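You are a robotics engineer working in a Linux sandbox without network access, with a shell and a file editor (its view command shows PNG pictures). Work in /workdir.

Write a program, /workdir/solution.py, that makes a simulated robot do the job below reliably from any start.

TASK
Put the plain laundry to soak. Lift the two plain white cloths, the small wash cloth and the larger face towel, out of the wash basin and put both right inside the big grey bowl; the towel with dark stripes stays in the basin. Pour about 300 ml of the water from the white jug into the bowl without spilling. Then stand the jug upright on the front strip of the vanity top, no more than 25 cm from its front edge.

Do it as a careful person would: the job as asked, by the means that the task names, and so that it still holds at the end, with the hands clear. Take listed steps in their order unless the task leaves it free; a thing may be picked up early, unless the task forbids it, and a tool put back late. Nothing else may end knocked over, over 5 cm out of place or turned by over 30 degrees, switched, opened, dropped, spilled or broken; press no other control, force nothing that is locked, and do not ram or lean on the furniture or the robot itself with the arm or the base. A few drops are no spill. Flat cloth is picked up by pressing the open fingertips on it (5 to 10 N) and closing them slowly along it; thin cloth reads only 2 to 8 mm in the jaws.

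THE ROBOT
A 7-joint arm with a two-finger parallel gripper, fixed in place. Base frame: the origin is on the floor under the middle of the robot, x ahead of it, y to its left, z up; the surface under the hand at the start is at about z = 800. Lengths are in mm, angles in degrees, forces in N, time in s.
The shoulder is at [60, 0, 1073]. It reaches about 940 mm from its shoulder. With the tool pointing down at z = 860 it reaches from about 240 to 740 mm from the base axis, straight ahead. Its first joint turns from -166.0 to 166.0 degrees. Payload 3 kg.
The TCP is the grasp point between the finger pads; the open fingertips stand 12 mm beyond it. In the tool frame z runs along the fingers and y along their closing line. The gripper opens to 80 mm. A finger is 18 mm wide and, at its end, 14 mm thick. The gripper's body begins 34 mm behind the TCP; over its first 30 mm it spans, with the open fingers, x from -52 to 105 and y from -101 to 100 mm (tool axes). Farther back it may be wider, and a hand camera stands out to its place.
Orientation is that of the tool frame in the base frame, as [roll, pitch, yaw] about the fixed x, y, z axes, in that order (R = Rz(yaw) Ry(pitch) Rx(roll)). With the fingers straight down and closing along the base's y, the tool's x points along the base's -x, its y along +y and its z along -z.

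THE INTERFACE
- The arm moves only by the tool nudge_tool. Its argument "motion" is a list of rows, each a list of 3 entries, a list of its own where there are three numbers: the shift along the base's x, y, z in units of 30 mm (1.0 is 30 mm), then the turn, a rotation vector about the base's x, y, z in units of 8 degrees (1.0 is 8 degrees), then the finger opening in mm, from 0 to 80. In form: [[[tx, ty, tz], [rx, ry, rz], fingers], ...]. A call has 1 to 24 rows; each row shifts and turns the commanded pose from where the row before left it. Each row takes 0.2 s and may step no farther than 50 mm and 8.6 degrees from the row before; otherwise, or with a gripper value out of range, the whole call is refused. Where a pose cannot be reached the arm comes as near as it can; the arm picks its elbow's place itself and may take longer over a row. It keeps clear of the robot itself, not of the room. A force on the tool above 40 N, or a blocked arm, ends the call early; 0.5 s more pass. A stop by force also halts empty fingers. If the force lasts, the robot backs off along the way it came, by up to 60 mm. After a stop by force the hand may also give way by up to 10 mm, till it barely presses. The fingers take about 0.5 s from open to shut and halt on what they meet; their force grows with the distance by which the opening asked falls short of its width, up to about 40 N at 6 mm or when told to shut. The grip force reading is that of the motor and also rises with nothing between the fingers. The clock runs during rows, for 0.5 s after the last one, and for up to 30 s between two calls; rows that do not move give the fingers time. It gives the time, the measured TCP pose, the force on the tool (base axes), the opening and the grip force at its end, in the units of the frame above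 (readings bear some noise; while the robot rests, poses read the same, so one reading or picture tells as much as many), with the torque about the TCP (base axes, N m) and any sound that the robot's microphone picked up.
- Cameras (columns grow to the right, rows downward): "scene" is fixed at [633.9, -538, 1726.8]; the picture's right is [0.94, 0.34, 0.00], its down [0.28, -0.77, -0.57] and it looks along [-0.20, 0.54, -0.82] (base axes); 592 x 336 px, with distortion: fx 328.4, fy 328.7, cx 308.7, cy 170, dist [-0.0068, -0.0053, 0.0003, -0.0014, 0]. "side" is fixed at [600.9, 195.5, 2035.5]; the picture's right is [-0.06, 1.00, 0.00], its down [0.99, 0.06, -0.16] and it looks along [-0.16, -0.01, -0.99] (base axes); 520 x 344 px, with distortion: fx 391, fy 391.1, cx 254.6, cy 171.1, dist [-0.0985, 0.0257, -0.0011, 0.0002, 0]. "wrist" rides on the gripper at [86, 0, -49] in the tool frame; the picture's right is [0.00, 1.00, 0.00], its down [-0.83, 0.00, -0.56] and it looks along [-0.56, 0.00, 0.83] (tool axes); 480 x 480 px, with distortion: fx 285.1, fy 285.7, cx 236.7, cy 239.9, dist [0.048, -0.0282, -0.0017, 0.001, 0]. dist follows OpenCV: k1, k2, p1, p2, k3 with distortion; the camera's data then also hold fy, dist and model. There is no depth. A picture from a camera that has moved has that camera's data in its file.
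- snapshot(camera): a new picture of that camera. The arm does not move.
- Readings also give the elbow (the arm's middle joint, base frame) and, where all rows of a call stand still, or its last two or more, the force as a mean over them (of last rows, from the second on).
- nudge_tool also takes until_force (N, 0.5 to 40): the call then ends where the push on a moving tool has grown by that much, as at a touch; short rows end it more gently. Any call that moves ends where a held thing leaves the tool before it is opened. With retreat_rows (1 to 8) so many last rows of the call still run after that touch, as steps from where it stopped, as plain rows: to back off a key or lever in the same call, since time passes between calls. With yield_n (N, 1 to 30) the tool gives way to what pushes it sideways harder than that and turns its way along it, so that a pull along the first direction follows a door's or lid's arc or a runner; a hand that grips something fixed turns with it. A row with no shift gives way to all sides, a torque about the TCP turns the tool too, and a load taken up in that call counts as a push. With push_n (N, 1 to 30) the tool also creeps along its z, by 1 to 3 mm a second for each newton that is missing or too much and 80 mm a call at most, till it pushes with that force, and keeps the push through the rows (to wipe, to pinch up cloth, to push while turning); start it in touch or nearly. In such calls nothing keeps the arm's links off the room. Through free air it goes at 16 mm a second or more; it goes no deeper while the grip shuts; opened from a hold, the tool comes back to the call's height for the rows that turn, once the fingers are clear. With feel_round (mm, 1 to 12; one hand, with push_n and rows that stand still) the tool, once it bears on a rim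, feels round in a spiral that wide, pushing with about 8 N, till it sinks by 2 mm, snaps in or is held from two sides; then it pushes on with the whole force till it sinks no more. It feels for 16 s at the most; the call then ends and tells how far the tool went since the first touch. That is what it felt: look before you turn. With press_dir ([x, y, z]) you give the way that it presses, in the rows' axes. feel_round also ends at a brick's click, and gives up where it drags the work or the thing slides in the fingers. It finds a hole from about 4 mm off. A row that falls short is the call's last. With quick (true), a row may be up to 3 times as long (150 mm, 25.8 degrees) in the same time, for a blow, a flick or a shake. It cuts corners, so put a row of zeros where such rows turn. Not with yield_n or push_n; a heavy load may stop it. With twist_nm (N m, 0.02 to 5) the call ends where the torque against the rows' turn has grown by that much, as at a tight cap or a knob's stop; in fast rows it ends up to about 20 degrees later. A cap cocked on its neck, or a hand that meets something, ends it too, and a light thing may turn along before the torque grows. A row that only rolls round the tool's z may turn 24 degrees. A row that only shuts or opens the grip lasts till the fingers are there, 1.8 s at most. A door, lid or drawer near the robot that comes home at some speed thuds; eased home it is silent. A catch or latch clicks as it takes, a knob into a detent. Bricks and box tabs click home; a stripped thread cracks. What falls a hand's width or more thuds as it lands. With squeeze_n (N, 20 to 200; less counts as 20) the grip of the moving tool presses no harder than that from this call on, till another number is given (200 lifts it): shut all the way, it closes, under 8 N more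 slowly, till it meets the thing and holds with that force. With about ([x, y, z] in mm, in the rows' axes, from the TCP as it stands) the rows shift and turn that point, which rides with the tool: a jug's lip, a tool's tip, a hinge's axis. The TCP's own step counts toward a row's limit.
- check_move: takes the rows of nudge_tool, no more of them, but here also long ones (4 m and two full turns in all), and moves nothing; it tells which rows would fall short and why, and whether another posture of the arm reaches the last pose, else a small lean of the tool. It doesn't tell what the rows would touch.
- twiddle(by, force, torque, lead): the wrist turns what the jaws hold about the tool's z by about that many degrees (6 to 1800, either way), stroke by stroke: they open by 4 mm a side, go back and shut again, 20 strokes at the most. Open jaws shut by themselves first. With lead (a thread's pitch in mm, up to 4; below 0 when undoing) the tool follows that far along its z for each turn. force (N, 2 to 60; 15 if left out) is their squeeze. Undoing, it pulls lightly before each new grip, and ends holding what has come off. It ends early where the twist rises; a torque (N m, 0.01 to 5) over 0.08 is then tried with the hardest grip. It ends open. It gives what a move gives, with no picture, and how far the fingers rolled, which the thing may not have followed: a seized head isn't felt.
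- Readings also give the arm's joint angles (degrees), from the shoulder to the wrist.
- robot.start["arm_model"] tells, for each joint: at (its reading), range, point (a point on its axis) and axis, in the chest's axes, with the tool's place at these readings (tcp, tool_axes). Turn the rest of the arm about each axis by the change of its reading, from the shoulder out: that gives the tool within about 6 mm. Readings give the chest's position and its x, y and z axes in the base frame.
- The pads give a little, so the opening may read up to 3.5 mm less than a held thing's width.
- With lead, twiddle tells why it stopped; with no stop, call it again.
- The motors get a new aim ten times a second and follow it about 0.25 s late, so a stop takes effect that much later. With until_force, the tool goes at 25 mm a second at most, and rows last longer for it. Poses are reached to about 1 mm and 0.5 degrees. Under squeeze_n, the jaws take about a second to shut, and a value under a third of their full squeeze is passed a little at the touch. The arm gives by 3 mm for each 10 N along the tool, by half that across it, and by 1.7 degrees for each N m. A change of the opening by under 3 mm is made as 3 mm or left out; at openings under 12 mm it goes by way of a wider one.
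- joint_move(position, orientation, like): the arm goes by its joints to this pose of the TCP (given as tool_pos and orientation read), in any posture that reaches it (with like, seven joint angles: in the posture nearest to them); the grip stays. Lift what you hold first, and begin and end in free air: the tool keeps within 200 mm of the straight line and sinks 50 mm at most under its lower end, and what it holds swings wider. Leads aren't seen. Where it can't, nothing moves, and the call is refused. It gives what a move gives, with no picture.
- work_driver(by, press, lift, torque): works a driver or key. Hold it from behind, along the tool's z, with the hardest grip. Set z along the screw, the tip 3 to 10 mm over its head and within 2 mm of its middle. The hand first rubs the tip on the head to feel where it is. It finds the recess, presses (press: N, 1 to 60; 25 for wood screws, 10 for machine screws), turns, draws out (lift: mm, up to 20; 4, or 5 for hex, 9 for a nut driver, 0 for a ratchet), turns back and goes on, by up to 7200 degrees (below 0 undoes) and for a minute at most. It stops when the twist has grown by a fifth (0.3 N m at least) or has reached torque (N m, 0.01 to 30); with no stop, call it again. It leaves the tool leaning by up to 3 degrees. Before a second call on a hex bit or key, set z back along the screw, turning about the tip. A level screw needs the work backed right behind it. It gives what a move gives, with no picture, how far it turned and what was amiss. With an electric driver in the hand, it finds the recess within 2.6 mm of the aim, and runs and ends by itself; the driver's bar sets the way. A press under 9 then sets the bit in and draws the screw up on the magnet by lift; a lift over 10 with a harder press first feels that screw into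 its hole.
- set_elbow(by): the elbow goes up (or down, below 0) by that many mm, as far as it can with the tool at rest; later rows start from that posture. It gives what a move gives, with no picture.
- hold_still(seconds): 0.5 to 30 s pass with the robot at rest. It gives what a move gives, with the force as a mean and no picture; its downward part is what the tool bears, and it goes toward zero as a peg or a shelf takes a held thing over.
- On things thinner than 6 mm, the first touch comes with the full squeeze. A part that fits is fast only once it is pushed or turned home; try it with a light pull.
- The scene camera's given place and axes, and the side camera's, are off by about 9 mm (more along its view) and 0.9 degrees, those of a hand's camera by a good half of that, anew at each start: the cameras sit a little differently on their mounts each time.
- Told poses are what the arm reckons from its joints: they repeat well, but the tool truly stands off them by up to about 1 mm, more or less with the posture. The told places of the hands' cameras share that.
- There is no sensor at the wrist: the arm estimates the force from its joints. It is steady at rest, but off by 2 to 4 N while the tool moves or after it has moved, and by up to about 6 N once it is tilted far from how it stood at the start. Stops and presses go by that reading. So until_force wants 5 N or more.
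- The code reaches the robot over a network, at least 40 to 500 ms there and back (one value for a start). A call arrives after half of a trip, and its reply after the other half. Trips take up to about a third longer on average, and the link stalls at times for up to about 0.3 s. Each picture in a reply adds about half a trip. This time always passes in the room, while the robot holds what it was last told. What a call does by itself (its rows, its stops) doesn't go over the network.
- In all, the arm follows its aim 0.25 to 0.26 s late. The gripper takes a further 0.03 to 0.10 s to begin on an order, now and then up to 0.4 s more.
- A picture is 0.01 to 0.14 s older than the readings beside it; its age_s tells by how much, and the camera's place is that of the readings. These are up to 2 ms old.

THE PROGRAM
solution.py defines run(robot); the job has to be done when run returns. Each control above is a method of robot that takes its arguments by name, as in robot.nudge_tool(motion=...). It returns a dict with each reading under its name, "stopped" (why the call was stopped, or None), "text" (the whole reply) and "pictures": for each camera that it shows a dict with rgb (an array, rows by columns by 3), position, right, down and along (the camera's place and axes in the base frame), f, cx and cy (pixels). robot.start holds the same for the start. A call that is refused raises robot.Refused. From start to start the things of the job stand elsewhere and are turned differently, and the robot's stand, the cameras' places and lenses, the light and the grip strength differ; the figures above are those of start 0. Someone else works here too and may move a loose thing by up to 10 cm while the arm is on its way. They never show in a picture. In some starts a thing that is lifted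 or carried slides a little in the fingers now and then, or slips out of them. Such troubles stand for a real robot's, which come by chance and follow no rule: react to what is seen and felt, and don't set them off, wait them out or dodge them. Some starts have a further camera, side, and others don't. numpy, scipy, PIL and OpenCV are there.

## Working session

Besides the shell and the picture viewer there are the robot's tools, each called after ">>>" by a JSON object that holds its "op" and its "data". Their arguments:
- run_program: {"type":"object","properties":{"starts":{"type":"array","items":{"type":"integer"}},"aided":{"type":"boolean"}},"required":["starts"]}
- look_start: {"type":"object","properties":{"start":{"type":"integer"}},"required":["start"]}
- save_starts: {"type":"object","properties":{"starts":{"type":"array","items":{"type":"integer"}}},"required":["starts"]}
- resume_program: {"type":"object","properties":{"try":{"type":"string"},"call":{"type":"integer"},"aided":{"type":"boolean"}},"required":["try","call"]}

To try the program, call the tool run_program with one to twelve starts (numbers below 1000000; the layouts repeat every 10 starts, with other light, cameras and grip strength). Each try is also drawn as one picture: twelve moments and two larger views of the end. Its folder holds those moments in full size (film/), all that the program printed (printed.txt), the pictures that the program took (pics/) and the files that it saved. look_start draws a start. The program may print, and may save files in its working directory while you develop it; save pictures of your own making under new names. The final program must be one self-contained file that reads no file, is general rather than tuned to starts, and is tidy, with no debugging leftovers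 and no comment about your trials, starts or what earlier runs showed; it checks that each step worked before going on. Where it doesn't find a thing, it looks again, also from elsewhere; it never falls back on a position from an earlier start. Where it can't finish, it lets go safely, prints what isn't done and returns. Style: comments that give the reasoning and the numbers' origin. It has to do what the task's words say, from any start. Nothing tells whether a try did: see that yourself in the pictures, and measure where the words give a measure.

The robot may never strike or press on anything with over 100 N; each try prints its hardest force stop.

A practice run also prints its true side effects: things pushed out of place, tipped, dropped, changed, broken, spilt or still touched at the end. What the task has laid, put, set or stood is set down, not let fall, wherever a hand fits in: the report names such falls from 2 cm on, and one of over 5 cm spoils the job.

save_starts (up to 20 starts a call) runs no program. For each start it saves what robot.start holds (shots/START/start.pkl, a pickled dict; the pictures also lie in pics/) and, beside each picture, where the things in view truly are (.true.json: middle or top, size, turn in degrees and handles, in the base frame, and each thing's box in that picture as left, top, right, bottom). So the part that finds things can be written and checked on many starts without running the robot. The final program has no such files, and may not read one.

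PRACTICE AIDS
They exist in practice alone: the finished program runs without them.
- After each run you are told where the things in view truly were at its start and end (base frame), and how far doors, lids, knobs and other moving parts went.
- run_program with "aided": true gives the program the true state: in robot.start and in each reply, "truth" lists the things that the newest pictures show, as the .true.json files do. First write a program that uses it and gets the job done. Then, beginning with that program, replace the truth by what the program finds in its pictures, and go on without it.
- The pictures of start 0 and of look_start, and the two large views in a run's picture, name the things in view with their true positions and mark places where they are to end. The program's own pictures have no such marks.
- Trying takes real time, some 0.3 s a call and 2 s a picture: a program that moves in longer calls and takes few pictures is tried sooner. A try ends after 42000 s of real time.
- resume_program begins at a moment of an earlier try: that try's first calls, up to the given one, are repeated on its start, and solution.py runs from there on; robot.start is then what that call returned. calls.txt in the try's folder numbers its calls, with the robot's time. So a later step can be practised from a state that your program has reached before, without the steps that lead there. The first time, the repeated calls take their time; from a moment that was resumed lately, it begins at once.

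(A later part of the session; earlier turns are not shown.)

>>> {"op": "run_program", "data": {"starts": [130,131,132,133,134,135,136,137,138,139], "aided": false}}

```text
start 130: the program ran to its end; ended at 221 s after 113 calls; force stops 0; side effects: jug tipped; spilled 72 ml or g; jug was dropped, not set down; something was spilt; picture: runs/043_start130/film.png
truly, at the start (base frame, mm): small wash cloth middle [757.0, 257.0, 708.0], its own corners [[727.0, 152.0, 751.0], [799.0, 206.0, 715.0], [744.0, 366.0, 687.0], [779.0, 371.0, 686.0]], 26% lying open; soaking bowl middle [438.0, -58.0, 867.0], turned -89.0 degrees; white face towel middle [745.0, 306.0, 714.0], its own corners [[851.0, 358.0, 749.0], [753.0, 374.0, 698.0], [608.0, 283.0, 711.0], [623.0, 344.0, 703.0]], 21% lying open; white jug middle [416.0, 364.0, 865.0], turned -131.0 degrees; front strip of the vanity top top [383.0, 191.0, 792.0], turned -89.0 degrees; patterned pull-over jacket middle [840.0, 222.0, 1384.0], its own corners (two of the hem, then the upper outer ends) [[830.0, 452.0, 1057.0], [829.0, -17.0, 1057.0], [828.0, -34.0, 1633.0], [863.0, 470.0, 1628.0]], the middle of its top edge [847.0, 221.0, 1759.0], 12% lying open
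truly, at the end (base frame, mm): small wash cloth middle [433.0, -86.0, 820.0], its own corners [[408.0, -143.0, 804.0], [465.0, -88.0, 836.0], [424.0, -61.0, 805.0], [471.0, -100.0, 798.0]], 17% lying open; soaking bowl middle [438.0, -58.0, 867.0], turned -89.0 degrees; white face towel middle [446.0, -29.0, 824.0], its own corners [[472.0, -79.0, 809.0], [396.0, -11.0, 798.0], [386.0, 5.0, 804.0], [386.0, -65.0, 817.0]], 16% lying open; white jug middle [718.0, 307.0, 754.0], turned 89.0 degrees; bar of soap middle [570.0, -311.0, 816.0], turned -89.0 degrees; rubber basin plug middle [575.0, -211.0, 807.0], turned -89.0 degrees; soap dish middle [570.0, -311.0, 804.0], turned -89.0 degrees; shower cap packet middle [685.0, -226.0, 802.0], turned -97.0 degrees
truly, parts that move: tap lever turns from 0 (shut) to 25 (open) degrees: -0 at the start, -0 to -0 on the way, -0 at the end; tap swivel turns from -45 (shut) to 45 (open) degrees: 31 at the start, 31 to 31 on the way, 31 at the end
The plain cloths are in the bowl, and the striped towel is still in the basin.
Not done or not confirmed: 300 ml poured, the jug on the front strip. Reason: the white jug was not found standing on the top.

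start 131: the program ran to its end; ended at 246 s after 133 calls; force stops 0; side effects: none; picture: runs/043_start131/film.png
truly, at the start (base frame, mm): small wash cloth middle [675.0, -417.0, 719.0], its own corners [[582.0, -475.0, 762.0], [671.0, -484.0, 726.0], [739.0, -328.0, 698.0], [768.0, -349.0, 697.0]], 26% lying open; soaking bowl middle [227.0, -433.0, 878.0], turned -132.0 degrees; white face towel middle [699.0, -374.0, 726.0], its own corners [[813.0, -407.0, 760.0], [752.0, -329.0, 709.0], [583.0, -298.0, 723.0], [635.0, -263.0, 715.0]], 21% lying open; white jug middle [380.0, -174.0, 876.0], turned -106.0 degrees
truly, at the end (base frame, mm): small wash cloth middle [210.0, -455.0, 832.0], its own corners [[167.0, -432.0, 810.0], [194.0, -499.0, 814.0], [206.0, -422.0, 829.0], [236.0, -427.0, 809.0]], 15% lying open; soaking bowl middle [227.0, -433.0, 878.0], turned -132.0 degrees; white face towel middle [248.0, -427.0, 836.0], its own corners [[231.0, -475.0, 830.0], [251.0, -378.0, 811.0], [238.0, -351.0, 810.0], [170.0, -415.0, 810.0]], 19% lying open; white jug middle [400.0, -181.0, 876.0], turned -75.0 degrees; front strip of the vanity top top [355.0, -213.0, 803.0], turned -132.0 degrees
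truly, parts that move: dryer switch slides from 0 (shut) to 12 (open) mm: -0 at the start, -0 to -0 on the way, -0 at the end; tap lever turns from 0 (shut) to 25 (open) degrees: -0 at the start, -0 to -0 on the way, -0 at the end; tap swivel turns from -45 (shut) to 45 (open) degrees: 31 at the start, 31 to 31 on the way, 31 at the end
The plain cloths are in the bowl, and the striped towel is still in the basin.
212 of the jug's 393 ml are poured, and it stands 127 mm from the front edge.
356 of the jug's 393 ml are poured, and it stands 127 mm from the front edge.

start 132: the program ran to its end; ended at 178 s after 100 calls; force stops 0; side effects: none; picture: runs/043_start132/film.png
truly, at the start (base frame, mm): small wash cloth middle [852.0, 84.0, 713.0], its own corners [[814.0, -19.0, 756.0], [890.0, 29.0, 720.0], [849.0, 194.0, 692.0], [884.0, 195.0, 690.0]], 26% lying open; soaking bowl middle [507.0, -203.0, 872.0], turned -94.0 degrees; white face towel middle [845.0, 133.0, 719.0], its own corners [[955.0, 176.0, 754.0], [859.0, 201.0, 703.0], [707.0, 122.0, 716.0], [726.0, 182.0, 708.0]], 21% lying open; white jug middle [527.0, 242.0, 869.0], turned 90.0 degrees; front strip of the vanity top top [475.0, 50.0, 797.0], turned -94.0 degrees
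truly, at the end (base frame, mm): small wash cloth middle [507.0, -216.0, 826.0], its own corners [[497.0, -232.0, 803.0], [522.0, -276.0, 842.0], [480.0, -173.0, 804.0], [515.0, -189.0, 803.0]], 13% lying open; soaking bowl middle [507.0, -203.0, 872.0], turned -94.0 degrees; white face towel middle [511.0, -196.0, 837.0], its own corners [[551.0, -210.0, 821.0], [508.0, -145.0, 804.0], [411.0, -231.0, 804.0], [467.0, -234.0, 807.0]], 16% lying open; white jug middle [481.0, 244.0, 869.0], turned 90.0 degrees; front strip of the vanity top top [475.0, 50.0, 797.0], turned -94.0 degrees
truly, parts that move: tap lever turns from 0 (shut) to 25 (open) degrees: -0 at the start, -0 to -0 on the way, -0 at the end; tap swivel turns from -45 (shut) to 45 (open) degrees: 31 at the start, 31 to 31 on the way, 31 at the end
The plain cloths are in the bowl, and the striped towel is still in the basin.
299 of the jug's 385 ml are poured, and it stands 123 mm from the front edge.

start 133: the program ran to its end; ended at 200 s after 109 calls; force stops 0; side effects: none; picture: runs/043_start133/film.png
truly, at the start (base frame, mm): small wash cloth middle [781.0, 85.0, 725.0], its own corners [[754.0, -21.0, 768.0], [825.0, 35.0, 733.0], [767.0, 194.0, 705.0], [802.0, 200.0, 703.0]], 26% lying open; soaking bowl middle [468.0, -235.0, 885.0], turned -88.0 degrees; white face towel middle [770.0, 134.0, 732.0], its own corners [[874.0, 188.0, 767.0], [776.0, 202.0, 716.0], [633.0, 109.0, 729.0], [646.0, 170.0, 721.0]], 21% lying open; white jug middle [361.0, 165.0, 882.0], turned 91.0 degrees; front strip of the vanity top top [409.0, 14.0, 810.0], turned -88.0 degrees; dryer plug middle [585.0, 607.0, 1261.0], turned 2.0 degrees; hair dryer middle [718.0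, 562.0, 1210.0], turned -88.0 degrees; dryer cord middle [731.0, 569.0, 1125.0]
truly, at the end (base frame, mm): small wash cloth middle [463.0, -261.0, 839.0], its own corners [[462.0, -290.0, 817.0], [505.0, -251.0, 849.0], [453.0, -228.0, 831.0], [516.0, -230.0, 816.0]], 15% lying open; soaking bowl middle [468.0, -235.0, 885.0], turned -88.0 degrees; white face towel middle [467.0, -230.0, 855.0], its own corners [[494.0, -243.0, 831.0], [446.0, -205.0, 817.0], [388.0, -193.0, 819.0], [407.0, -255.0, 816.0]], 15% lying open; white jug middle [398.0, 166.0, 882.0], turned 91.0 degrees
truly, parts that move: tap lever turns from 0 (shut) to 25 (open) degrees: -0 at the start, -0 to -0 on the way, -0 at the end; tap swivel turns from -45 (shut) to 45 (open) degrees: 31 at the start, 31 to 31 on the way, 31 at the end; hand wash pump slides from 0 (shut) to 11 (open) mm: -0 at the start, -0 to -0 on the way, -0 at the end
The plain cloths are in the bowl, and the striped towel is still in the basin.
311 of the jug's 393 ml are poured, and it stands 124 mm from the front edge.

start 134: the program ran to its end; ended at 183 s after 102 calls; force stops 0; side effects: none; picture: runs/043_start134/film.png
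truly, at the start (base frame, mm): small wash cloth middle [781.0, 55.0, 718.0], its own corners [[742.0, -48.0, 761.0], [818.0, 0.0, 725.0], [779.0, 165.0, 697.0], [814.0, 166.0, 696.0]], 26% lying open; soaking bowl middle [433.0, -228.0, 877.0], turned -95.0 degrees; white face towel middle [775.0, 104.0, 725.0], its own corners [[885.0, 146.0, 759.0], [789.0, 172.0, 709.0], [636.0, 94.0, 722.0], [656.0, 154.0, 714.0]], 21% lying open; white jug middle [392.0, 117.0, 875.0], turned -6.0 degrees; front strip of the vanity top top [403.0, 25.0, 802.0], turned -95.0 degrees; dryer switch middle [739.0, 517.0, 1187.0], slid to -0.0 (shut 0.0, open 12.0); hair dryer middle [771.0, 535.0, 1203.0], turned -95.0 degrees
truly, at the end (base frame, mm): small wash cloth middle [443.0, -239.0, 829.0], its own corners [[434.0, -247.0, 808.0], [478.0, -270.0, 830.0], [401.0, -200.0, 811.0], [470.0, -200.0, 809.0]], 14% lying open; soaking bowl middle [433.0, -228.0, 877.0], turned -95.0 degrees; white face towel middle [445.0, -221.0, 843.0], its own corners [[476.0, -247.0, 809.0], [428.0, -173.0, 811.0], [359.0, -277.0, 809.0], [400.0, -235.0, 815.0]], 15% lying open; white jug middle [425.0, 113.0, 875.0], turned -5.0 degrees; front strip of the vanity top top [403.0, 25.0, 802.0], turned -95.0 degrees
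truly, parts that move: dryer switch slides from 0 (shut) to 12 (open) mm: -0 at the start, -0 to -0 on the way, -0 at the end; tap lever turns from 0 (shut) to 25 (open) degrees: -0 at the start, -0 to -0 on the way, -0 at the end; tap swivel turns from -45 (shut) to 45 (open) degrees: 31 at the start, 31 to 31 on the way, 31 at the end; hand wash pump slides from 0 (shut) to 11 (open) mm: -0 at the start, -0 to -0 on the way, -0 at the end
The plain cloths are in the bowl, and the striped towel is still in the basin.
309 of the jug's 387 ml are poured, and it stands 126 mm from the front edge.

start 135: the program ran to its end; ended at 190 s after 102 calls; force stops 0; side effects: none; picture: runs/043_start135/film.png
truly, at the start (base frame, mm): small wash cloth middle [448.0, 698.0, 715.0], its own corners [[512.0, 609.0, 758.0], [515.0, 699.0, 722.0], [356.0, 757.0, 694.0], [374.0, 787.0, 693.0]], 26% lying open; soaking bowl middle [492.0, 252.0, 874.0], turned -38.0 degrees; white face towel middle [404.0, 720.0, 722.0], its own corners [[429.0, 835.0, 756.0], [355.0, 770.0, 706.0], [335.0, 599.0, 719.0], [296.0, 649.0, 711.0]], 21% lying open; white jug middle [210.0, 384.0, 872.0], turned 18.0 degrees; front strip of the vanity top top [264.0, 367.0, 799.0], turned -38.0 degrees
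truly, at the end (base frame, mm): small wash cloth middle [503.0, 248.0, 828.0], its own corners [[512.0, 226.0, 806.0], [543.0, 272.0, 834.0], [428.0, 266.0, 806.0], [493.0, 270.0, 805.0]], 14% lying open; soaking bowl middle [492.0, 252.0, 874.0], turned -38.0 degrees; white face towel middle [493.0, 265.0, 840.0], its own corners [[525.0, 255.0, 806.0], [445.0, 293.0, 806.0], [435.0, 193.0, 806.0], [476.0, 214.0, 805.0]], 14% lying open; white jug middle [228.0, 408.0, 872.0], turned 18.0 degrees; front strip of the vanity top top [264.0, 367.0, 799.0], turned -38.0 degrees
truly, parts that move: tap swivel turns from -45 (shut) to 45 (open) degrees: 31 at the start, 31 to 31 on the way, 31 at the end; tap lever turns from 0 (shut) to 25 (open) degrees: -0 at the start, -0 to -0 on the way, -0 at the end; body wash pump slides from 0 (shut) to 11 (open) mm: -0 at the start, -0 to -0 on the way, -0 at the end
The plain cloths are in the bowl, and the striped towel is still in the basin.
306 of the jug's 403 ml are poured, and it stands 125 mm from the front edge.

start 136: the program ran to its end; ended at 218 s after 108 calls; force stops 0; side effects: none; picture: runs/043_start136/film.png
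truly, at the start (base frame, mm): small wash cloth middle [605.0, 528.0, 709.0], its own corners [[651.0, 428.0, 752.0], [670.0, 516.0, 716.0], [525.0, 603.0, 688.0], [549.0, 630.0, 687.0]], 26% lying open; soaking bowl middle [563.0, 81.0, 868.0], turned -49.0 degrees; white face towel middle [565.0, 558.0, 715.0], its own corners [[613.0, 666.0, 750.0], [527.0, 616.0, 699.0], [475.0, 452.0, 712.0], [447.0, 509.0, 704.0]], 21% lying open; white jug middle [254.0, 463.0, 866.0], turned 83.0 degrees
truly, at the end (base frame, mm): small wash cloth middle [586.0, 67.0, 814.0], its own corners [[538.0, 44.0, 800.0], [593.0, 65.0, 800.0], [566.0, 106.0, 819.0], [557.0, 135.0, 799.0]], 18% lying open; soaking bowl middle [563.0, 81.0, 868.0], turned -49.0 degrees; white face towel middle [549.0, 107.0, 834.0], its own corners [[567.0, 74.0, 829.0], [516.0, 103.0, 800.0], [476.0, 128.0, 802.0], [551.0, 26.0, 824.0]], 15% lying open; white jug middle [208.0, 425.0, 866.0], turned 83.0 degrees; dryer plug middle [124.0, 809.0, 1245.0], turned 41.0 degrees; dryer switch middle [246.0, 822.0, 1178.0], slid to -0.0 (shut 0.0, open 12.0)
truly, parts that move: dryer switch slides from 0 (shut) to 12 (open) mm: -0 at the start, -0 to -0 on the way, -0 at the end; tap lever turns from 0 (shut) to 25 (open) degrees: -0 at the start, -0 to -0 on the way, -0 at the end; tap swivel turns from -45 (shut) to 45 (open) degrees: 31 at the start, 31 to 31 on the way, 31 at the end
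The plain cloths are in the bowl, and the striped towel is still in the basin.
299 of the jug's 407 ml are poured, and it stands 122 mm from the front edge.

start 137: the program ran to its end; ended at 225 s after 129 calls; force stops 0; side effects: none; picture: runs/043_start137/film.png
truly, at the start (base frame, mm): small wash cloth middle [393.0, 704.0, 717.0], its own corners [[456.0, 614.0, 760.0], [460.0, 704.0, 725.0], [301.0, 763.0, 697.0], [320.0, 793.0, 695.0]], 26% lying open; soaking bowl middle [434.0, 257.0, 877.0], turned -39.0 degrees; white face towel middle [349.0, 726.0, 724.0], its own corners [[376.0, 841.0, 759.0], [301.0, 776.0, 708.0], [279.0, 606.0, 721.0], [241.0, 656.0, 713.0]], 21% lying open; white jug middle [160.0, 538.0, 874.0], turned 153.0 degrees; front strip of the vanity top top [207.0, 374.0, 802.0], turned -39.0 degrees; patterned pull-over jacket middle [474.0, 746.0, 1394.0], its own corners (two of the hem, then the upper outer ends) [[290.0, 884.0, 1067.0], [651.0, 585.0, 1066.0], [664.0, 574.0, 1643.0], [297.0, 921.0, 1637.0]], the middle of its top edge [478.0, 750.0, 1768.0], 12% lying open
truly, at the end (base frame, mm): small wash cloth middle [441.0, 254.0, 831.0], its own corners [[442.0, 245.0, 807.0], [471.0, 292.0, 828.0], [395.0, 248.0, 824.0], [435.0, 280.0, 807.0]], 12% lying open; soaking bowl middle [434.0, 257.0, 877.0], turned -39.0 degrees; white face towel middle [425.0, 261.0, 839.0], its own corners [[468.0, 275.0, 820.0], [392.0, 286.0, 818.0], [425.0, 157.0, 808.0], [415.0, 230.0, 808.0]], 18% lying open; white jug middle [-25.0, 543.0, 874.0], turned 153.0 degrees; front strip of the vanity top top [207.0, 374.0, 802.0], turned -39.0 degrees
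truly, parts that move: tap lever turns from 0 (shut) to 25 (open) degrees: -0 at the start, -0 to -0 on the way, -0 at the end; tap swivel turns from -45 (shut) to 45 (open) degrees: 31 at the start, 31 to 31 on the way, 31 at the end
The plain cloths are in the bowl, and the striped towel is still in the basin.
290 of the jug's 405 ml are poured, and it stands 122 mm from the front edge.

start 138: the program ran to its end; ended at 198 s after 102 calls; force stops 0; side effects: none; picture: runs/043_start138/film.png
truly, at the start (base frame, mm): small wash cloth middle [759.0, 148.0, 707.0], its own corners [[728.0, 43.0, 750.0], [800.0, 96.0, 714.0], [749.0, 258.0, 686.0], [784.0, 262.0, 685.0]], 26% lying open; soaking bowl middle [433.0, -159.0, 866.0], turned -90.0 degrees; white face towel middle [749.0, 197.0, 713.0], its own corners [[856.0, 247.0, 748.0], [759.0, 265.0, 697.0], [612.0, 177.0, 710.0], [628.0, 238.0, 703.0]], 21% lying open; white jug middle [328.0, 252.0, 864.0], turned -29.0 degrees; front strip of the vanity top top [385.0, 91.0, 791.0], turned -90.0 degrees
truly, at the end (base frame, mm): small wash cloth middle [429.0, -197.0, 819.0], its own corners [[452.0, -234.0, 797.0], [474.0, -194.0, 830.0], [401.0, -184.0, 814.0], [438.0, -194.0, 797.0]], 15% lying open; soaking bowl middle [433.0, -159.0, 866.0], turned -90.0 degrees; white face towel middle [439.0, -142.0, 826.0], its own corners [[454.0, -184.0, 816.0], [408.0, -123.0, 797.0], [347.0, -132.0, 798.0], [384.0, -180.0, 808.0]], 15% lying open; white jug middle [397.0, 253.0, 864.0], turned -28.0 degrees; front strip of the vanity top top [385.0, 91.0, 791.0], turned -90.0 degrees
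truly, parts that move: tap lever turns from 0 (shut) to 25 (open) degrees: -0 at the start, -0 to -0 on the way, -0 at the end; tap swivel turns from -45 (shut) to 45 (open) degrees: 31 at the start, 31 to 31 on the way, 31 at the end; hand wash pump slides from 0 (shut) to 11 (open) mm: -0 at the start, -0 to -0 on the way, -0 at the end; body wash pump slides from 0 (shut) to 11 (open) mm: -0 at the start, -0 to -0 on the way, -0 at the end
The plain cloths are in the bowl, and the striped towel is still in the basin.
303 of the jug's 407 ml are poured, and it stands 125 mm from the front edge.

start 139: the program ran to its end; ended at 196 s after 106 calls; force stops 0; side effects: none; picture: runs/043_start139/film.png
truly, at the start (base frame, mm): small wash cloth middle [564.0, -539.0, 710.0], its own corners [[464.0, -583.0, 753.0], [551.0, -604.0, 717.0], [641.0, -461.0, 689.0], [667.0, -485.0, 688.0]], 26% lying open; soaking bowl middle [118.0, -489.0, 869.0], turned -140.0 degrees; white face towel middle [595.0, -500.0, 716.0], its own corners [[702.0, -550.0, 751.0], [653.0, -463.0, 700.0], [491.0, -408.0, 713.0], [548.0, -381.0, 706.0]], 21% lying open; white jug middle [361.0, -190.0, 867.0], turned 31.0 degrees; front strip of the vanity top top [278.0, -290.0, 794.0], turned -140.0 degrees; patterned pull-over jacket middle [589.0, -626.0, 1386.0], its own corners (two of the hem, then the upper outer ends) [[762.0, -474.0, 1059.0], [396.0, -768.0, 1059.0], [382.0, -778.0, 1635.0], [797.0, -488.0, 1630.0]], the middle of its top edge [593.0, -632.0, 1761.0], 12% lying open
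truly, at the end (base frame, mm): small wash cloth middle [111.0, -504.0, 822.0], its own corners [[48.0, -521.0, 800.0], [124.0, -544.0, 832.0], [117.0, -454.0, 801.0], [139.0, -477.0, 800.0]], 16% lying open; soaking bowl middle [118.0, -489.0, 869.0], turned -140.0 degrees; white face towel middle [134.0, -472.0, 829.0], its own corners [[148.0, -517.0, 812.0], [161.0, -448.0, 800.0], [143.0, -421.0, 800.0], [54.0, -488.0, 806.0]], 18% lying open; white jug middle [375.0, -206.0, 867.0], turned 30.0 degrees; front strip of the vanity top top [278.0, -290.0, 794.0], turned -140.0 degrees
truly, parts that move: tap lever turns from 0 (shut) to 25 (open) degrees: -0 at the start, -0 to -0 on the way, -0 at the end; tap swivel turns from -45 (shut) to 45 (open) degrees: 31 at the start, 31 to 31 on the way, 31 at the end
The plain cloths are in the bowl, and the striped towel is still in the basin.
313 of the jug's 391 ml are poured, and it stands 125 mm from the front edge.
```

```bash
cd /workdir && ls runs/043_start130 runs/043_start130/pics runs/043_start130/film && cat runs/043_start130/printed.txt && cut -c1-260 runs/043_start130/calls.txt | tail -70
```

```text
runs/043_start130:
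calls.txt
film
film.png
pics
printed.txt
solution.py

runs/043_start130/film:
00_0s.png
01_10s.png
02_35s.png
03_54s.png
04_67s.png
05_86s.png
06_97s.png
07_119s.png
08_135s.png
09_161s.png
10_186s.png
11_221s.png

runs/043_start130/pics:
000_scene.json
000_scene.png
000_side.json
000_side.png
000_wrist.json
000_wrist.png
001_scene.json
001_scene.png
003_wrist.json
003_wrist.png
004_scene.json
004_scene.png
006_wrist.json
006_wrist.png
009_wrist.json
009_wrist.png
011_wrist.json
011_wrist.png
015_wrist.json
015_wrist.png
018_wrist.json
018_wrist.png
020_wrist.json
020_wrist.png
024_wrist.json
024_wrist.png
026_wrist.json
026_wrist.png
028_wrist.json
028_wrist.png
031_wrist.json
031_wrist.png
043_scene.json
043_scene.png
049_wrist.json
049_wrist.png
053_wrist.json
053_wrist.png
056_wrist.json
056_wrist.png
058_wrist.json
058_wrist.png
060_wrist.json
060_wrist.png
063_wrist.json
063_wrist.png
066_wrist.json
066_wrist.png
068_wrist.json
068_wrist.png
071_wrist.json
071_wrist.png
073_wrist.json
073_wrist.png
075_wrist.json
075_wrist.png
078_wrist.json
078_wrist.png
080_wrist.json
080_wrist.png
084_wrist.json
084_wrist.png
086_wrist.json
086_wrist.png
089_wrist.json
089_wrist.png
093_wrist.json
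093_wrist.png
094_scene.json
094_scene.png
096_wrist.json
096_wrist.png
100_wrist.json
100_wrist.png
104_wrist.json
104_wrist.png
106_wrist.json
106_wrist.png
109_scene.json
109_scene.png
116_wrist.json
116_wrist.png
119_wrist.json
119_wrist.png
125_wrist.json
125_wrist.png
128_wrist.json
128_wrist.png
130_wrist.json
130_wrist.png
132_wrist.json
132_wrist.png
135_wrist.json
135_wrist.png
137_wrist.json
137_wrist.png
The plain cloths are in the bowl, and the striped towel is still in the basin.
Not done or not confirmed: 300 ml poured, the jug on the front strip. Reason: the white jug was not found standing on the top.
44 86.4 s snapshot
45 88.1 s nudge_tool
46 88.4 s snapshot
47 90.1 s nudge_tool
48 90.4 s snapshot
49 92.0 s nudge_tool
50 92.2 s snapshot
51 97.0 s nudge_tool
52 97.3 s snapshot
53 100.4 s nudge_tool
54 100.7 s snapshot
55 102.4 s nudge_tool
56 102.7 s snapshot
57 104.4 s nudge_tool
58 104.6 s snapshot
59 106.4 s nudge_tool
60 106.7 s snapshot
61 111.0 s nudge_tool
62 111.3 s snapshot
63 113.0 s nudge_tool
64 113.4 s snapshot
65 116.4 s joint_move
66 118.6 s nudge_tool
67 118.9 s snapshot
68 121.3 s nudge_tool
69 121.7 s snapshot
70 126.3 s nudge_tool
71 126.5 s snapshot
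72 129.6 s joint_move
73 133.6 s nudge_tool
74 133.9 s snapshot
75 134.9 s snapshot
76 140.1 s nudge_tool
77 140.5 s snapshot
78 142.2 s nudge_tool
79 144.9 s nudge_tool
80 145.1 s snapshot
81 147.0 s nudge_tool
82 152.4 s nudge_tool
83 152.6 s snapshot
84 158.7 s nudge_tool
85 159.0 s snapshot
86 161.0 s nudge_tool
87 161.2 s snapshot
88 164.6 s nudge_tool
89 169.6 s nudge_tool
90 170.8 s nudge_tool
91 175.0 s hold_still
92 179.2 s nudge_tool
93 179.4 s snapshot
94 185.5 s nudge_tool
95 185.8 s snapshot
96 189.1 s nudge_tool
97 190.5 s nudge_tool
98 191.7 s nudge_tool
99 193.5 s nudge_tool
100 194.8 s nudge_tool
101 195.1 s snapshot
102 199.2 s nudge_tool
103 199.5 s snapshot
104 202.5 s nudge_tool
105 202.7 s snapshot
106 205.5 s nudge_tool
107 205.8 s snapshot
108 210.1 s nudge_tool
109 210.5 s snapshot
110 215.5 s nudge_tool
111 215.9 s snapshot
112 218.3 s joint_move
113 220.6 s nudge_tool
```

View /workdir/runs/043_start130/film.png

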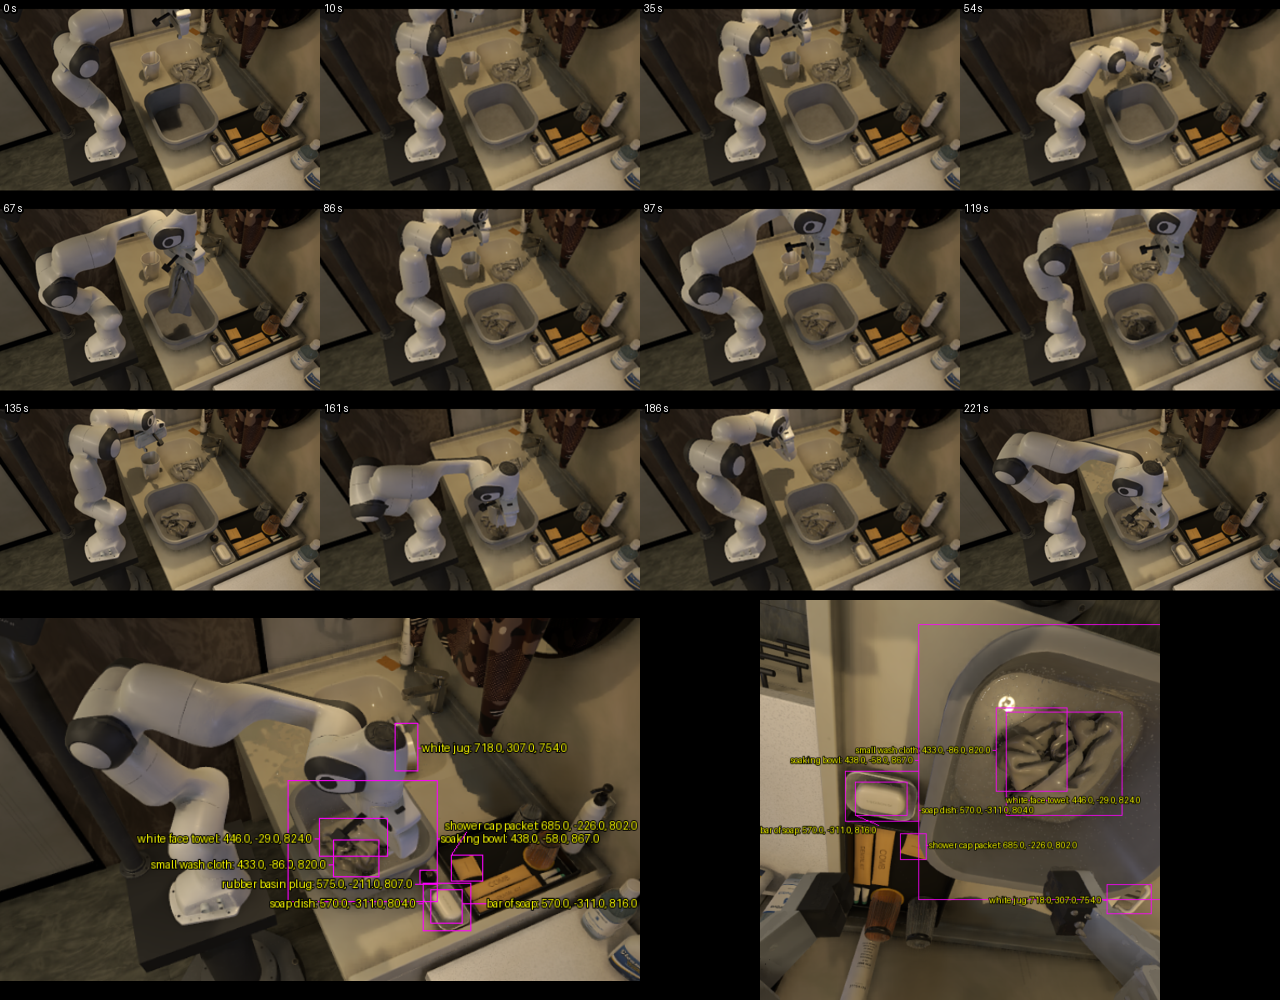

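```bash
cd /workdir && wc -l src/*.py && cat src/g_*.py src/h_*.py
```

```text
  165 src/a_head.py
  321 src/b_vision.py
  132 src/c_heap.py
  304 src/d_arm.py
  169 src/e_survey.py
  206 src/f_laundry.py
  211 src/g_water.py
   30 src/h_run.py
 1538 total
# ------------------------------------------------------------------------------------------
# Step 3: water
# ------------------------------------------------------------------------------------------

WANTED = 300.0
LIP = np.array([JUG_RIM + SPOUT, 0.0, JUG_HEIGHT])
JUG_OPENING = 36.0      # leaves 16 mm to each side of the wall, and 10 mm to the handle
JUG_BITES = 24.0, 14.0  # 24 leaves 8 mm from rim to hand; 14 lets the hand overhang the bowl
JUG_SQUEEZE = 30.0      # N, five times its weight: a harder grip jolts the water if the jug shifts
FULL_SQUEEZE = 200.0    # this value lifts the limit
LIFT_PACE = 8.0         # mm a row: a full jug comes off the top at no more than 40 mm a second
POUR_CLEARANCE = 28.0   # between the jug's lowest point and the bowl's rim
STRIP_MIDDLE = 125.0    # of the 250 mm front strip: jug and handle are then wholly within it
CARRY_PACE = {"mm": 25, "degrees": 5}   # gentle enough for the water to slosh by a few mm only
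# The jug's gauge: the millilitres that stay in it at a tilt. They follow from its cone, with the
# water standing 4 to 8 mm over the lip when it stops running.
STAYS, AT_TILT = [0, 66, 132, 208, 343, 600, 1000], [84.0, 77.1, 71.3, 65.3, 58.8, 47.0, 25.0]


def rim_grip(bite, side, flip):
    """The hand's pose in the jug frame. The round handle would swivel between flat pads, and
    the body is too wide for the jaws, so they take the wall from above, beside the handle. There
    the inner finger stays dry, and the weight bears on the pads' faces rather than on friction."""
    azimuth = 180 + 22 * side
    cone = np.degrees(np.arctan(JUG_SLOPE))
    height = JUG_HEIGHT - bite
    return pose(ring(JUG_INSIDE + JUG_SLOPE * height + JUG_WALL / 2, azimuth, height),
                turn("z", azimuth) @ turn("y", cone) @ turn("z", 90 * flip) @ DOWN)


def pouring(room, aim, tilt):
    """The jug's pose with its lip over the bowl's middle and its bottom just clear of the rim."""
    axes = turn("z", aim) @ turn("y", tilt)
    lip_over_bottom = max((axes @ (LIP - [JUG_INSIDE + JUG_WALL, 0, 0]))[2], 0)
    lip = room.bowl[:3, 3] + [0, 0, BOWL_HEIGHT + POUR_CLEARANCE + lip_over_bottom]
    return pose(lip - axes @ LIP, axes)


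def plan_pour(arm, tilt):
    """The grip, and the direction to pour in, that suit the arm best from taking to tilting."""
    room = arm.room
    options, plans, costs = [], [], []
    for bite, side, flip, aim in product(JUG_BITES, (1, -1), (1, -1), range(0, 360, 20)):
        grip = rim_grip(bite, side, flip)
        taking = [raised(room.jug, by) @ grip for by in (130, 0, BOWL_HEIGHT + POUR_CLEARANCE)]
        tilting = [pouring(room, aim, share * tilt) @ grip for share in (0, 0.5, 1)]
        options.append((grip, aim))
        plans.append(taking + tilting)
        costs.append(abs(split_pose(tilting[0])[6] - split_pose(taking[0])[6]) / 15 - 2 * bite)
    best = arm.choose(plans, costs, "take the jug and tilt it over the bowl", with_jug=False)
    print("DBG plan", best // 18, options[best][1] - heading(room.vanity[:, 0]), heading(room.jug[:, 0]) - heading(room.vanity[:, 0]))
    return options[best]


def check_hold(arm, hold):
    """The hold as it is now; the old one if the picture is unclear. The jug may have slid down
    till its rim is at the fingertips, so all of that stretch is searched, short slides preferred.
    """
    view = arm.picture()
    farthest = max(JUG_HEIGHT + FINGERTIP - hold[2, 3], 0)
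    seen, sharp = max((fit_hold(view, arm.pose, raised(hold, slide))
                       for slide in np.arange(0, farthest + 4, 8)),
                      key=lambda fit: fit[1] - 0.006 * gap(fit[0], hold)[0])
    print("DBG hold", np.round(gap(seen, hold), 1), round(sharp, 2), arm.width, arm.reading.get("grasp_force"), arm.reading["time"])
    return seen if sharp > 0.5 else hold


def firmly_held(arm, hold, grip):
    """Whether the pads still lie flat on the wall, and with most of their length under the rim."""
    slid, turned = gap(hold, grip)
    return arm.holding and arm.width < 8 and slid < 15 and turned < 15


def release_jug(arm):
    arm.grip(JUG_OPENING, squeeze_n=FULL_SQUEEZE)
    arm.move([raised(arm.pose, 90)], mm=20)
    arm.opening = 80.0


def set_jug_down(arm, hold):
    """Lowers the jug to its place, feels its way on till the top bears it, and lets go."""
    stand = arm.room.jug @ hold
    if arm.holding and arm.move([raised(stand, 15)], mm=20):
        arm.move([raised(stand, -40)], mm=3, until_force=7)
        print("DBG down", round(arm.pose[2, 3] - stand[2, 3], 1), arm.reading.get("wrist_force"), arm.reading["stopped"])
    release_jug(arm)


def take_jug(arm, grip, lift):
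    """Grips the jug and lifts it by that much. Gives the hold as the camera then sees it, or
    None, with the jug standing and the hand clear, if it was not there or did not stay firm."""
    room = arm.room
    hold, hand = grip, room.jug @ grip
    if not arm.travel(raised(hand, 130)):
        raise GiveUp("there is no free way to the jug")
    foot = spot_jug(arm, arm.picture(), room.jug[:3, 3], 130)
    if foot is None or np.linalg.norm(foot - room.jug[:3, 3]) > 7:
        return None
    arm.opening = JUG_OPENING
    # From 10 mm over the rim on, a touch can only mean that the jug is not where it was seen.
    if (arm.move([raised(hand, max(JUG_BITES) + FINGERTIP + 10)], mm=25)
            and arm.move([hand], until_force=8)):
        hold, sharp = fit_hold(arm.picture(), arm.pose, grip)
        if sharp > 0.4 and gap(hold, grip)[0] < 8:
            arm.grip(0, squeeze_n=JUG_SQUEEZE)
            arm.way_back = [raised(hand, by) for by in (200, 45, -5)]
            lifted = arm.holding and arm.move([raised(hand, lift)], mm=LIFT_PACE)
            hold = check_hold(arm, hold)
            if lifted and firmly_held(arm, hold, grip):
                return hold
            print("The jug did not stay firm in the fingers; it is taken anew.")
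    set_jug_down(arm, hold)
    return None


def stand_jug(arm, hold, abreast):
    """Stands the jug in the middle of the front strip, as nearly abreast of a place as it can."""
    room = arm.room
    if not arm.holding:
        release_jug(arm)
        return
    hold = check_hold(arm, hold)
    level = (arm.pose @ np.linalg.inv(hold))[2, 3] - room.top
    along = into_frame(room.vanity, abreast)[1]
    jugs, costs = [], []
    for shift, spin in product(range(-120, 241, 40), range(-90, 91, 30)):
        foot = into_base(room.vanity, [STRIP_MIDDLE, along + shift, 0])
        if outside_bowl(room.bowl, foot) > HANDLE_OUT + 40:
            jugs.append(pose(foot, turn("z", spin) @ room.jug[:3, :3]))
            costs.append(abs(shift) / 20 + abs(spin) / 15)
    best = arm.choose([[raised(jug, by) @ hold for by in (level, 0, 90)] for jug in jugs], costs,
                      "stand the jug on the front strip", with_jug=False)
    if not arm.move([raised(jugs[best], level) @ hold], **CARRY_PACE) and arm.holding:
        raise GiveUp("the jug's way to the front strip was blocked")
    room.jug = jugs[best]
    set_jug_down(arm, check_hold(arm, hold))


def tilt_over_bowl(arm, grip, hold, aim, tilt):
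    """Carries the jug over the bowl, pours, and rights it. Gives the hold, and whether it has
    poured: it does not if the jug has slid so far from the intended grip as to need a new one."""
    room = arm.room
    start = pouring(room, aim, 0) @ hold
    if not arm.move([raised(arm.pose, start[2, 3] - arm.pose[2, 3]), start], **CARRY_PACE):
        return hold, False
    hold = check_hold(arm, hold)
    if not firmly_held(arm, hold, grip):
        return hold, False
    arm.grip(0, squeeze_n=FULL_SQUEEZE)         # tilted, the jug's weight twists it on the pads
    follow_bowl(arm)

    def tilt_through(first, last, per_row):
        return arm.move([pouring(room, aim, angle) @ hold for angle in np.linspace(
            first, last, int(abs(last - first) / per_row) + 2)[1:]], **CARRY_PACE)

    # Briskly till shortly before the water reaches the lip, then at 6 degrees a second, which
    # keeps the stream under 130 ml a second and within the spout. The last degrees are a move of
    # their own: it starts from the measured pose, and so takes out the arm's give.
    first_drop = np.interp(np.interp(-tilt, np.negative(AT_TILT), STAYS) + WANTED, STAYS, AT_TILT)
    poured = (tilt_through(0, first_drop - 9, 4) and tilt_through(first_drop - 9, tilt - 2, 1.2)
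              and tilt_through(tilt - 2, tilt, 1.2))
    if poured:
        arm.reading = arm.robot.hold_still(seconds=3.5)     # the stream dies away
        print("DBG tilt", tilt, np.degrees(np.arccos((arm.pose @ np.linalg.inv(hold))[2, 2])), np.degrees(np.arccos((arm.pose @ np.linalg.inv(check_hold(arm, hold)))[2, 2])), arm.reading["time"])
    reached = np.degrees(np.arccos(min((arm.pose @ np.linalg.inv(hold))[2, 2], 1)))
    if arm.holding and not tilt_through(reached, 0, 4.5) and arm.holding:
        raise GiveUp("the jug could not be righted")
    return hold, poured and arm.holding


def move_jug_aside(arm, spot):
    """Clears the forearm's way to a spot in the basin: 180 mm along the front strip, on the side
    away from the bowl, is wider than half the forearm and the jug with its handle."""
    room = arm.room
    side = np.sign((spot - room.bowl[:3, 3]) @ room.vanity[:3, 1])
    for _ in range(3):
        hold = take_jug(arm, plan_pour(arm, 0)[0], 20)
        if hold is not None:
            stand_jug(arm, hold, spot + 180 * side * room.vanity[:3, 1])
        measure_jug(arm, room.jug[:3, 3])
        if hold is not None:
            return


def pour_water(arm):
    """Pours, stands the jug and looks into it, till the wanted amount is out of it and it is on
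    the front strip. Finding its rim, round and at the right height, shows that it is upright."""
    room = arm.room
    full = measure_jug(arm, room.jug[:3, 3])
    tilt = planned = np.interp(full - WANTED, STAYS, AT_TILT)
    for _ in range(6):
        follow_bowl(arm)
        grip, aim = plan_pour(arm, tilt)
        hold, poured = take_jug(arm, grip, BOWL_HEIGHT + POUR_CLEARANCE), False
        if hold is not None:
            if tilt > 0:
                hold, poured = tilt_over_bowl(arm, grip, hold, aim, tilt)
            stand_jug(arm, hold, room.jug[:3, 3])
        left = measure_jug(arm, room.jug[:3, 3])
        from_edge = into_frame(room.vanity, room.jug[:3, 3])[0]
        print(f"{full - left:.0f} of the jug's {full:.0f} ml are poured, "
              f"and it stands {from_edge:.0f} mm from the front edge.")
        if full - left > WANTED - 30:           # 30 ml are twice the error of the readings
            tilt = 0.0
            if abs(from_edge - STRIP_MIDDLE) < STRIP_MIDDLE - JUG_RIM:
                return
        elif poured:                            # top up, by 70 ml at a time at the most
            tilt += min(planned - np.interp(left, STAYS, AT_TILT), 6.0)
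    raise GiveUp("six goes with the jug were not enough")


# ------------------------------------------------------------------------------------------
# The job
# ------------------------------------------------------------------------------------------

def let_go(arm):
    """Puts what is still held back where it was taken, and lifts the hand clear of everything."""
    if arm.holding:
        high, above, down = arm.way_back
        upright = pose([*arm.pose[:2, 3], max(arm.pose[2, 3], high[2, 3])], high[:3, :3])
        if arm.move([upright, high, above], **CARRY_PACE):
            arm.move([down], until_force=8)
        else:                           # blocked: set it down on whatever is underneath
            arm.move([raised(arm.pose, arm.room.top - arm.pose[2, 3])], until_force=8)
        arm.grip(JUG_OPENING)
        arm.move([arm.pose @ pose([0, 0, -90])], mm=20)
    arm.travel(arm.at_ease(arm.bearing(arm.pose[:, 3])))


def run(robot):
    arm = Arm(robot, Room())
    still_to_do = ["the plain cloths into the bowl", "300 ml poured, the jug on the front strip"]
    try:
        survey(arm)
        move_laundry(arm)
        print("The plain cloths are in the bowl, and the striped towel is still in the basin.")
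        del still_to_do[0]
        pour_water(arm)
    except (GiveUp, robot.Refused) as reason:
        print(f"Not done or not confirmed: {'; '.join(still_to_do)}. Reason: {reason}.")
    let_go(arm)
```

```bash
cd /workdir && cat dev/mp2.py; P=runs/043_start130/pics; python dev/mp2.py 400 400 $P/096_wrist.png $P/100_wrist.png $P/104_wrist.png $P/106_wrist.png $P/109_scene.png $P/116_wrist.png $P/119_wrist.png $P/125_wrist.png $P/128_wrist.png; cat runs/043_start130/calls.txt | head -50
```

```text
import sys,glob,cv2,numpy as np
# montage of pictures resized to a common height
h=int(sys.argv[1]);W=int(sys.argv[2]);fs=sys.argv[3:]
ims=[]
for f in fs:
    i=cv2.imread(f);s=h/i.shape[0];i=cv2.resize(i,None,fx=s,fy=s,interpolation=cv2.INTER_CUBIC if s>1 else cv2.INTER_AREA)
    i=(255*(i/255.)**0.75).astype(np.uint8)
    cv2.putText(i,f.split('/')[-1][:-4],(4,16),0,0.55,(0,255,255),1);ims.append(i)
rows=[[]]
for i in ims:
    if sum(j.shape[1] for j in rows[-1])+i.shape[1]>W: rows.append([])
    rows[-1].append(i)
rows=[np.hstack(r) for r in rows];w=max(r.shape[1] for r in rows)
cv2.imwrite('/workdir/view/m.png',np.vstack([np.pad(r,((0,0),(0,w-r.shape[1]),(0,0))) for r in rows]))
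1 0.1 s snapshot
2 2.6 s nudge_tool
3 2.9 s snapshot
4 3.3 s snapshot
5 6.7 s nudge_tool
6 7.0 s snapshot
7 10.4 s nudge_tool
8 10.6 s snapshot
9 13.4 s nudge_tool
10 13.7 s snapshot
11 15.7 s joint_move
12 17.8 s nudge_tool
13 18.1 s snapshot
14 22.2 s nudge_tool
15 22.5 s snapshot
16 26.8 s nudge_tool
17 27.1 s snapshot
18 35.1 s nudge_tool
19 36.0 s nudge_tool
20 36.3 s snapshot
21 37.9 s nudge_tool
22 38.1 s snapshot
23 39.8 s nudge_tool
24 40.1 s snapshot
25 41.8 s nudge_tool
26 42.1 s snapshot
27 48.4 s nudge_tool
28 52.9 s nudge_tool
29 54.5 s nudge_tool
30 56.8 s nudge_tool
31 61.6 s nudge_tool
32 63.5 s hold_still
33 66.7 s nudge_tool
34 67.0 s snapshot
35 70.5 s nudge_tool
36 72.4 s nudge_tool
37 74.3 s nudge_tool
38 75.9 s nudge_tool
39 76.1 s snapshot
40 79.1 s nudge_tool
41 82.7 s nudge_tool
42 83.0 s snapshot
43 86.2 s nudge_tool
44 86.4 s snapshot
45 88.1 s nudge_tool
46 88.4 s snapshot
47 90.1 s nudge_tool
48 90.4 s snapshot
49 92.0 s nudge_tool
50 92.2 s snapshot
```

```bash
cd /workdir && P=runs/043_start130/pics; python dev/mp2.py 420 1700 $P/100_wrist.png $P/104_wrist.png $P/106_wrist.png $P/116_wrist.png $P/119_wrist.png $P/125_wrist.png $P/128_wrist.png $P/130_wrist.png runs/043_start130/film/10_186s.png $P/109_scene.png; for f in 106 116 119 125; do cat $P/${f}_wrist.json; echo; done
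```

```text
{"position": [308.7, -167.4, 1141.4], "right": [0.1444, 0.9865, 0.0769], "down": [0.8122, -0.1625, 0.5602], "along": [0.5652, -0.0185, -0.8248], "f": 285.1, "cx": 236.7, "cy": 239.9, "fy": 285.7, "dist": [0.048, -0.0282, -0.0017, 0.001, 0], "model": "radial", "age_s": 0.044}
{"position": [309.5, -166.5, 1140.2], "right": [0.148, 0.9859, 0.0775], "down": [0.814, -0.1659, 0.5568], "along": [0.5618, -0.0193, -0.8271], "f": 285.1, "cx": 236.7, "cy": 239.9, "fy": 285.7, "dist": [0.048, -0.0282, -0.0017, 0.001, 0], "model": "radial", "age_s": 0.043}
{"position": [290.1, 303.3, 1135.2], "right": [-0.1345, 0.9867, 0.0917], "down": [0.7964, 0.0526, 0.6024], "along": [0.5896, 0.1541, -0.7929], "f": 285.1, "cx": 236.7, "cy": 239.9, "fy": 285.7, "dist": [0.048, -0.0282, -0.0017, 0.001, 0], "model": "radial", "age_s": 0.02}
{"position": [265.2, 377.8, 1106.2], "right": [-0.0003, 1.0, -0.0028], "down": [0.8894, 0.0015, 0.4571], "along": [0.4571, -0.0024, -0.8894], "f": 285.1, "cx": 236.7, "cy": 239.9, "fy": 285.7, "dist": [0.048, -0.0282, -0.0017, 0.001, 0], "model": "radial", "age_s": 0.026}
```

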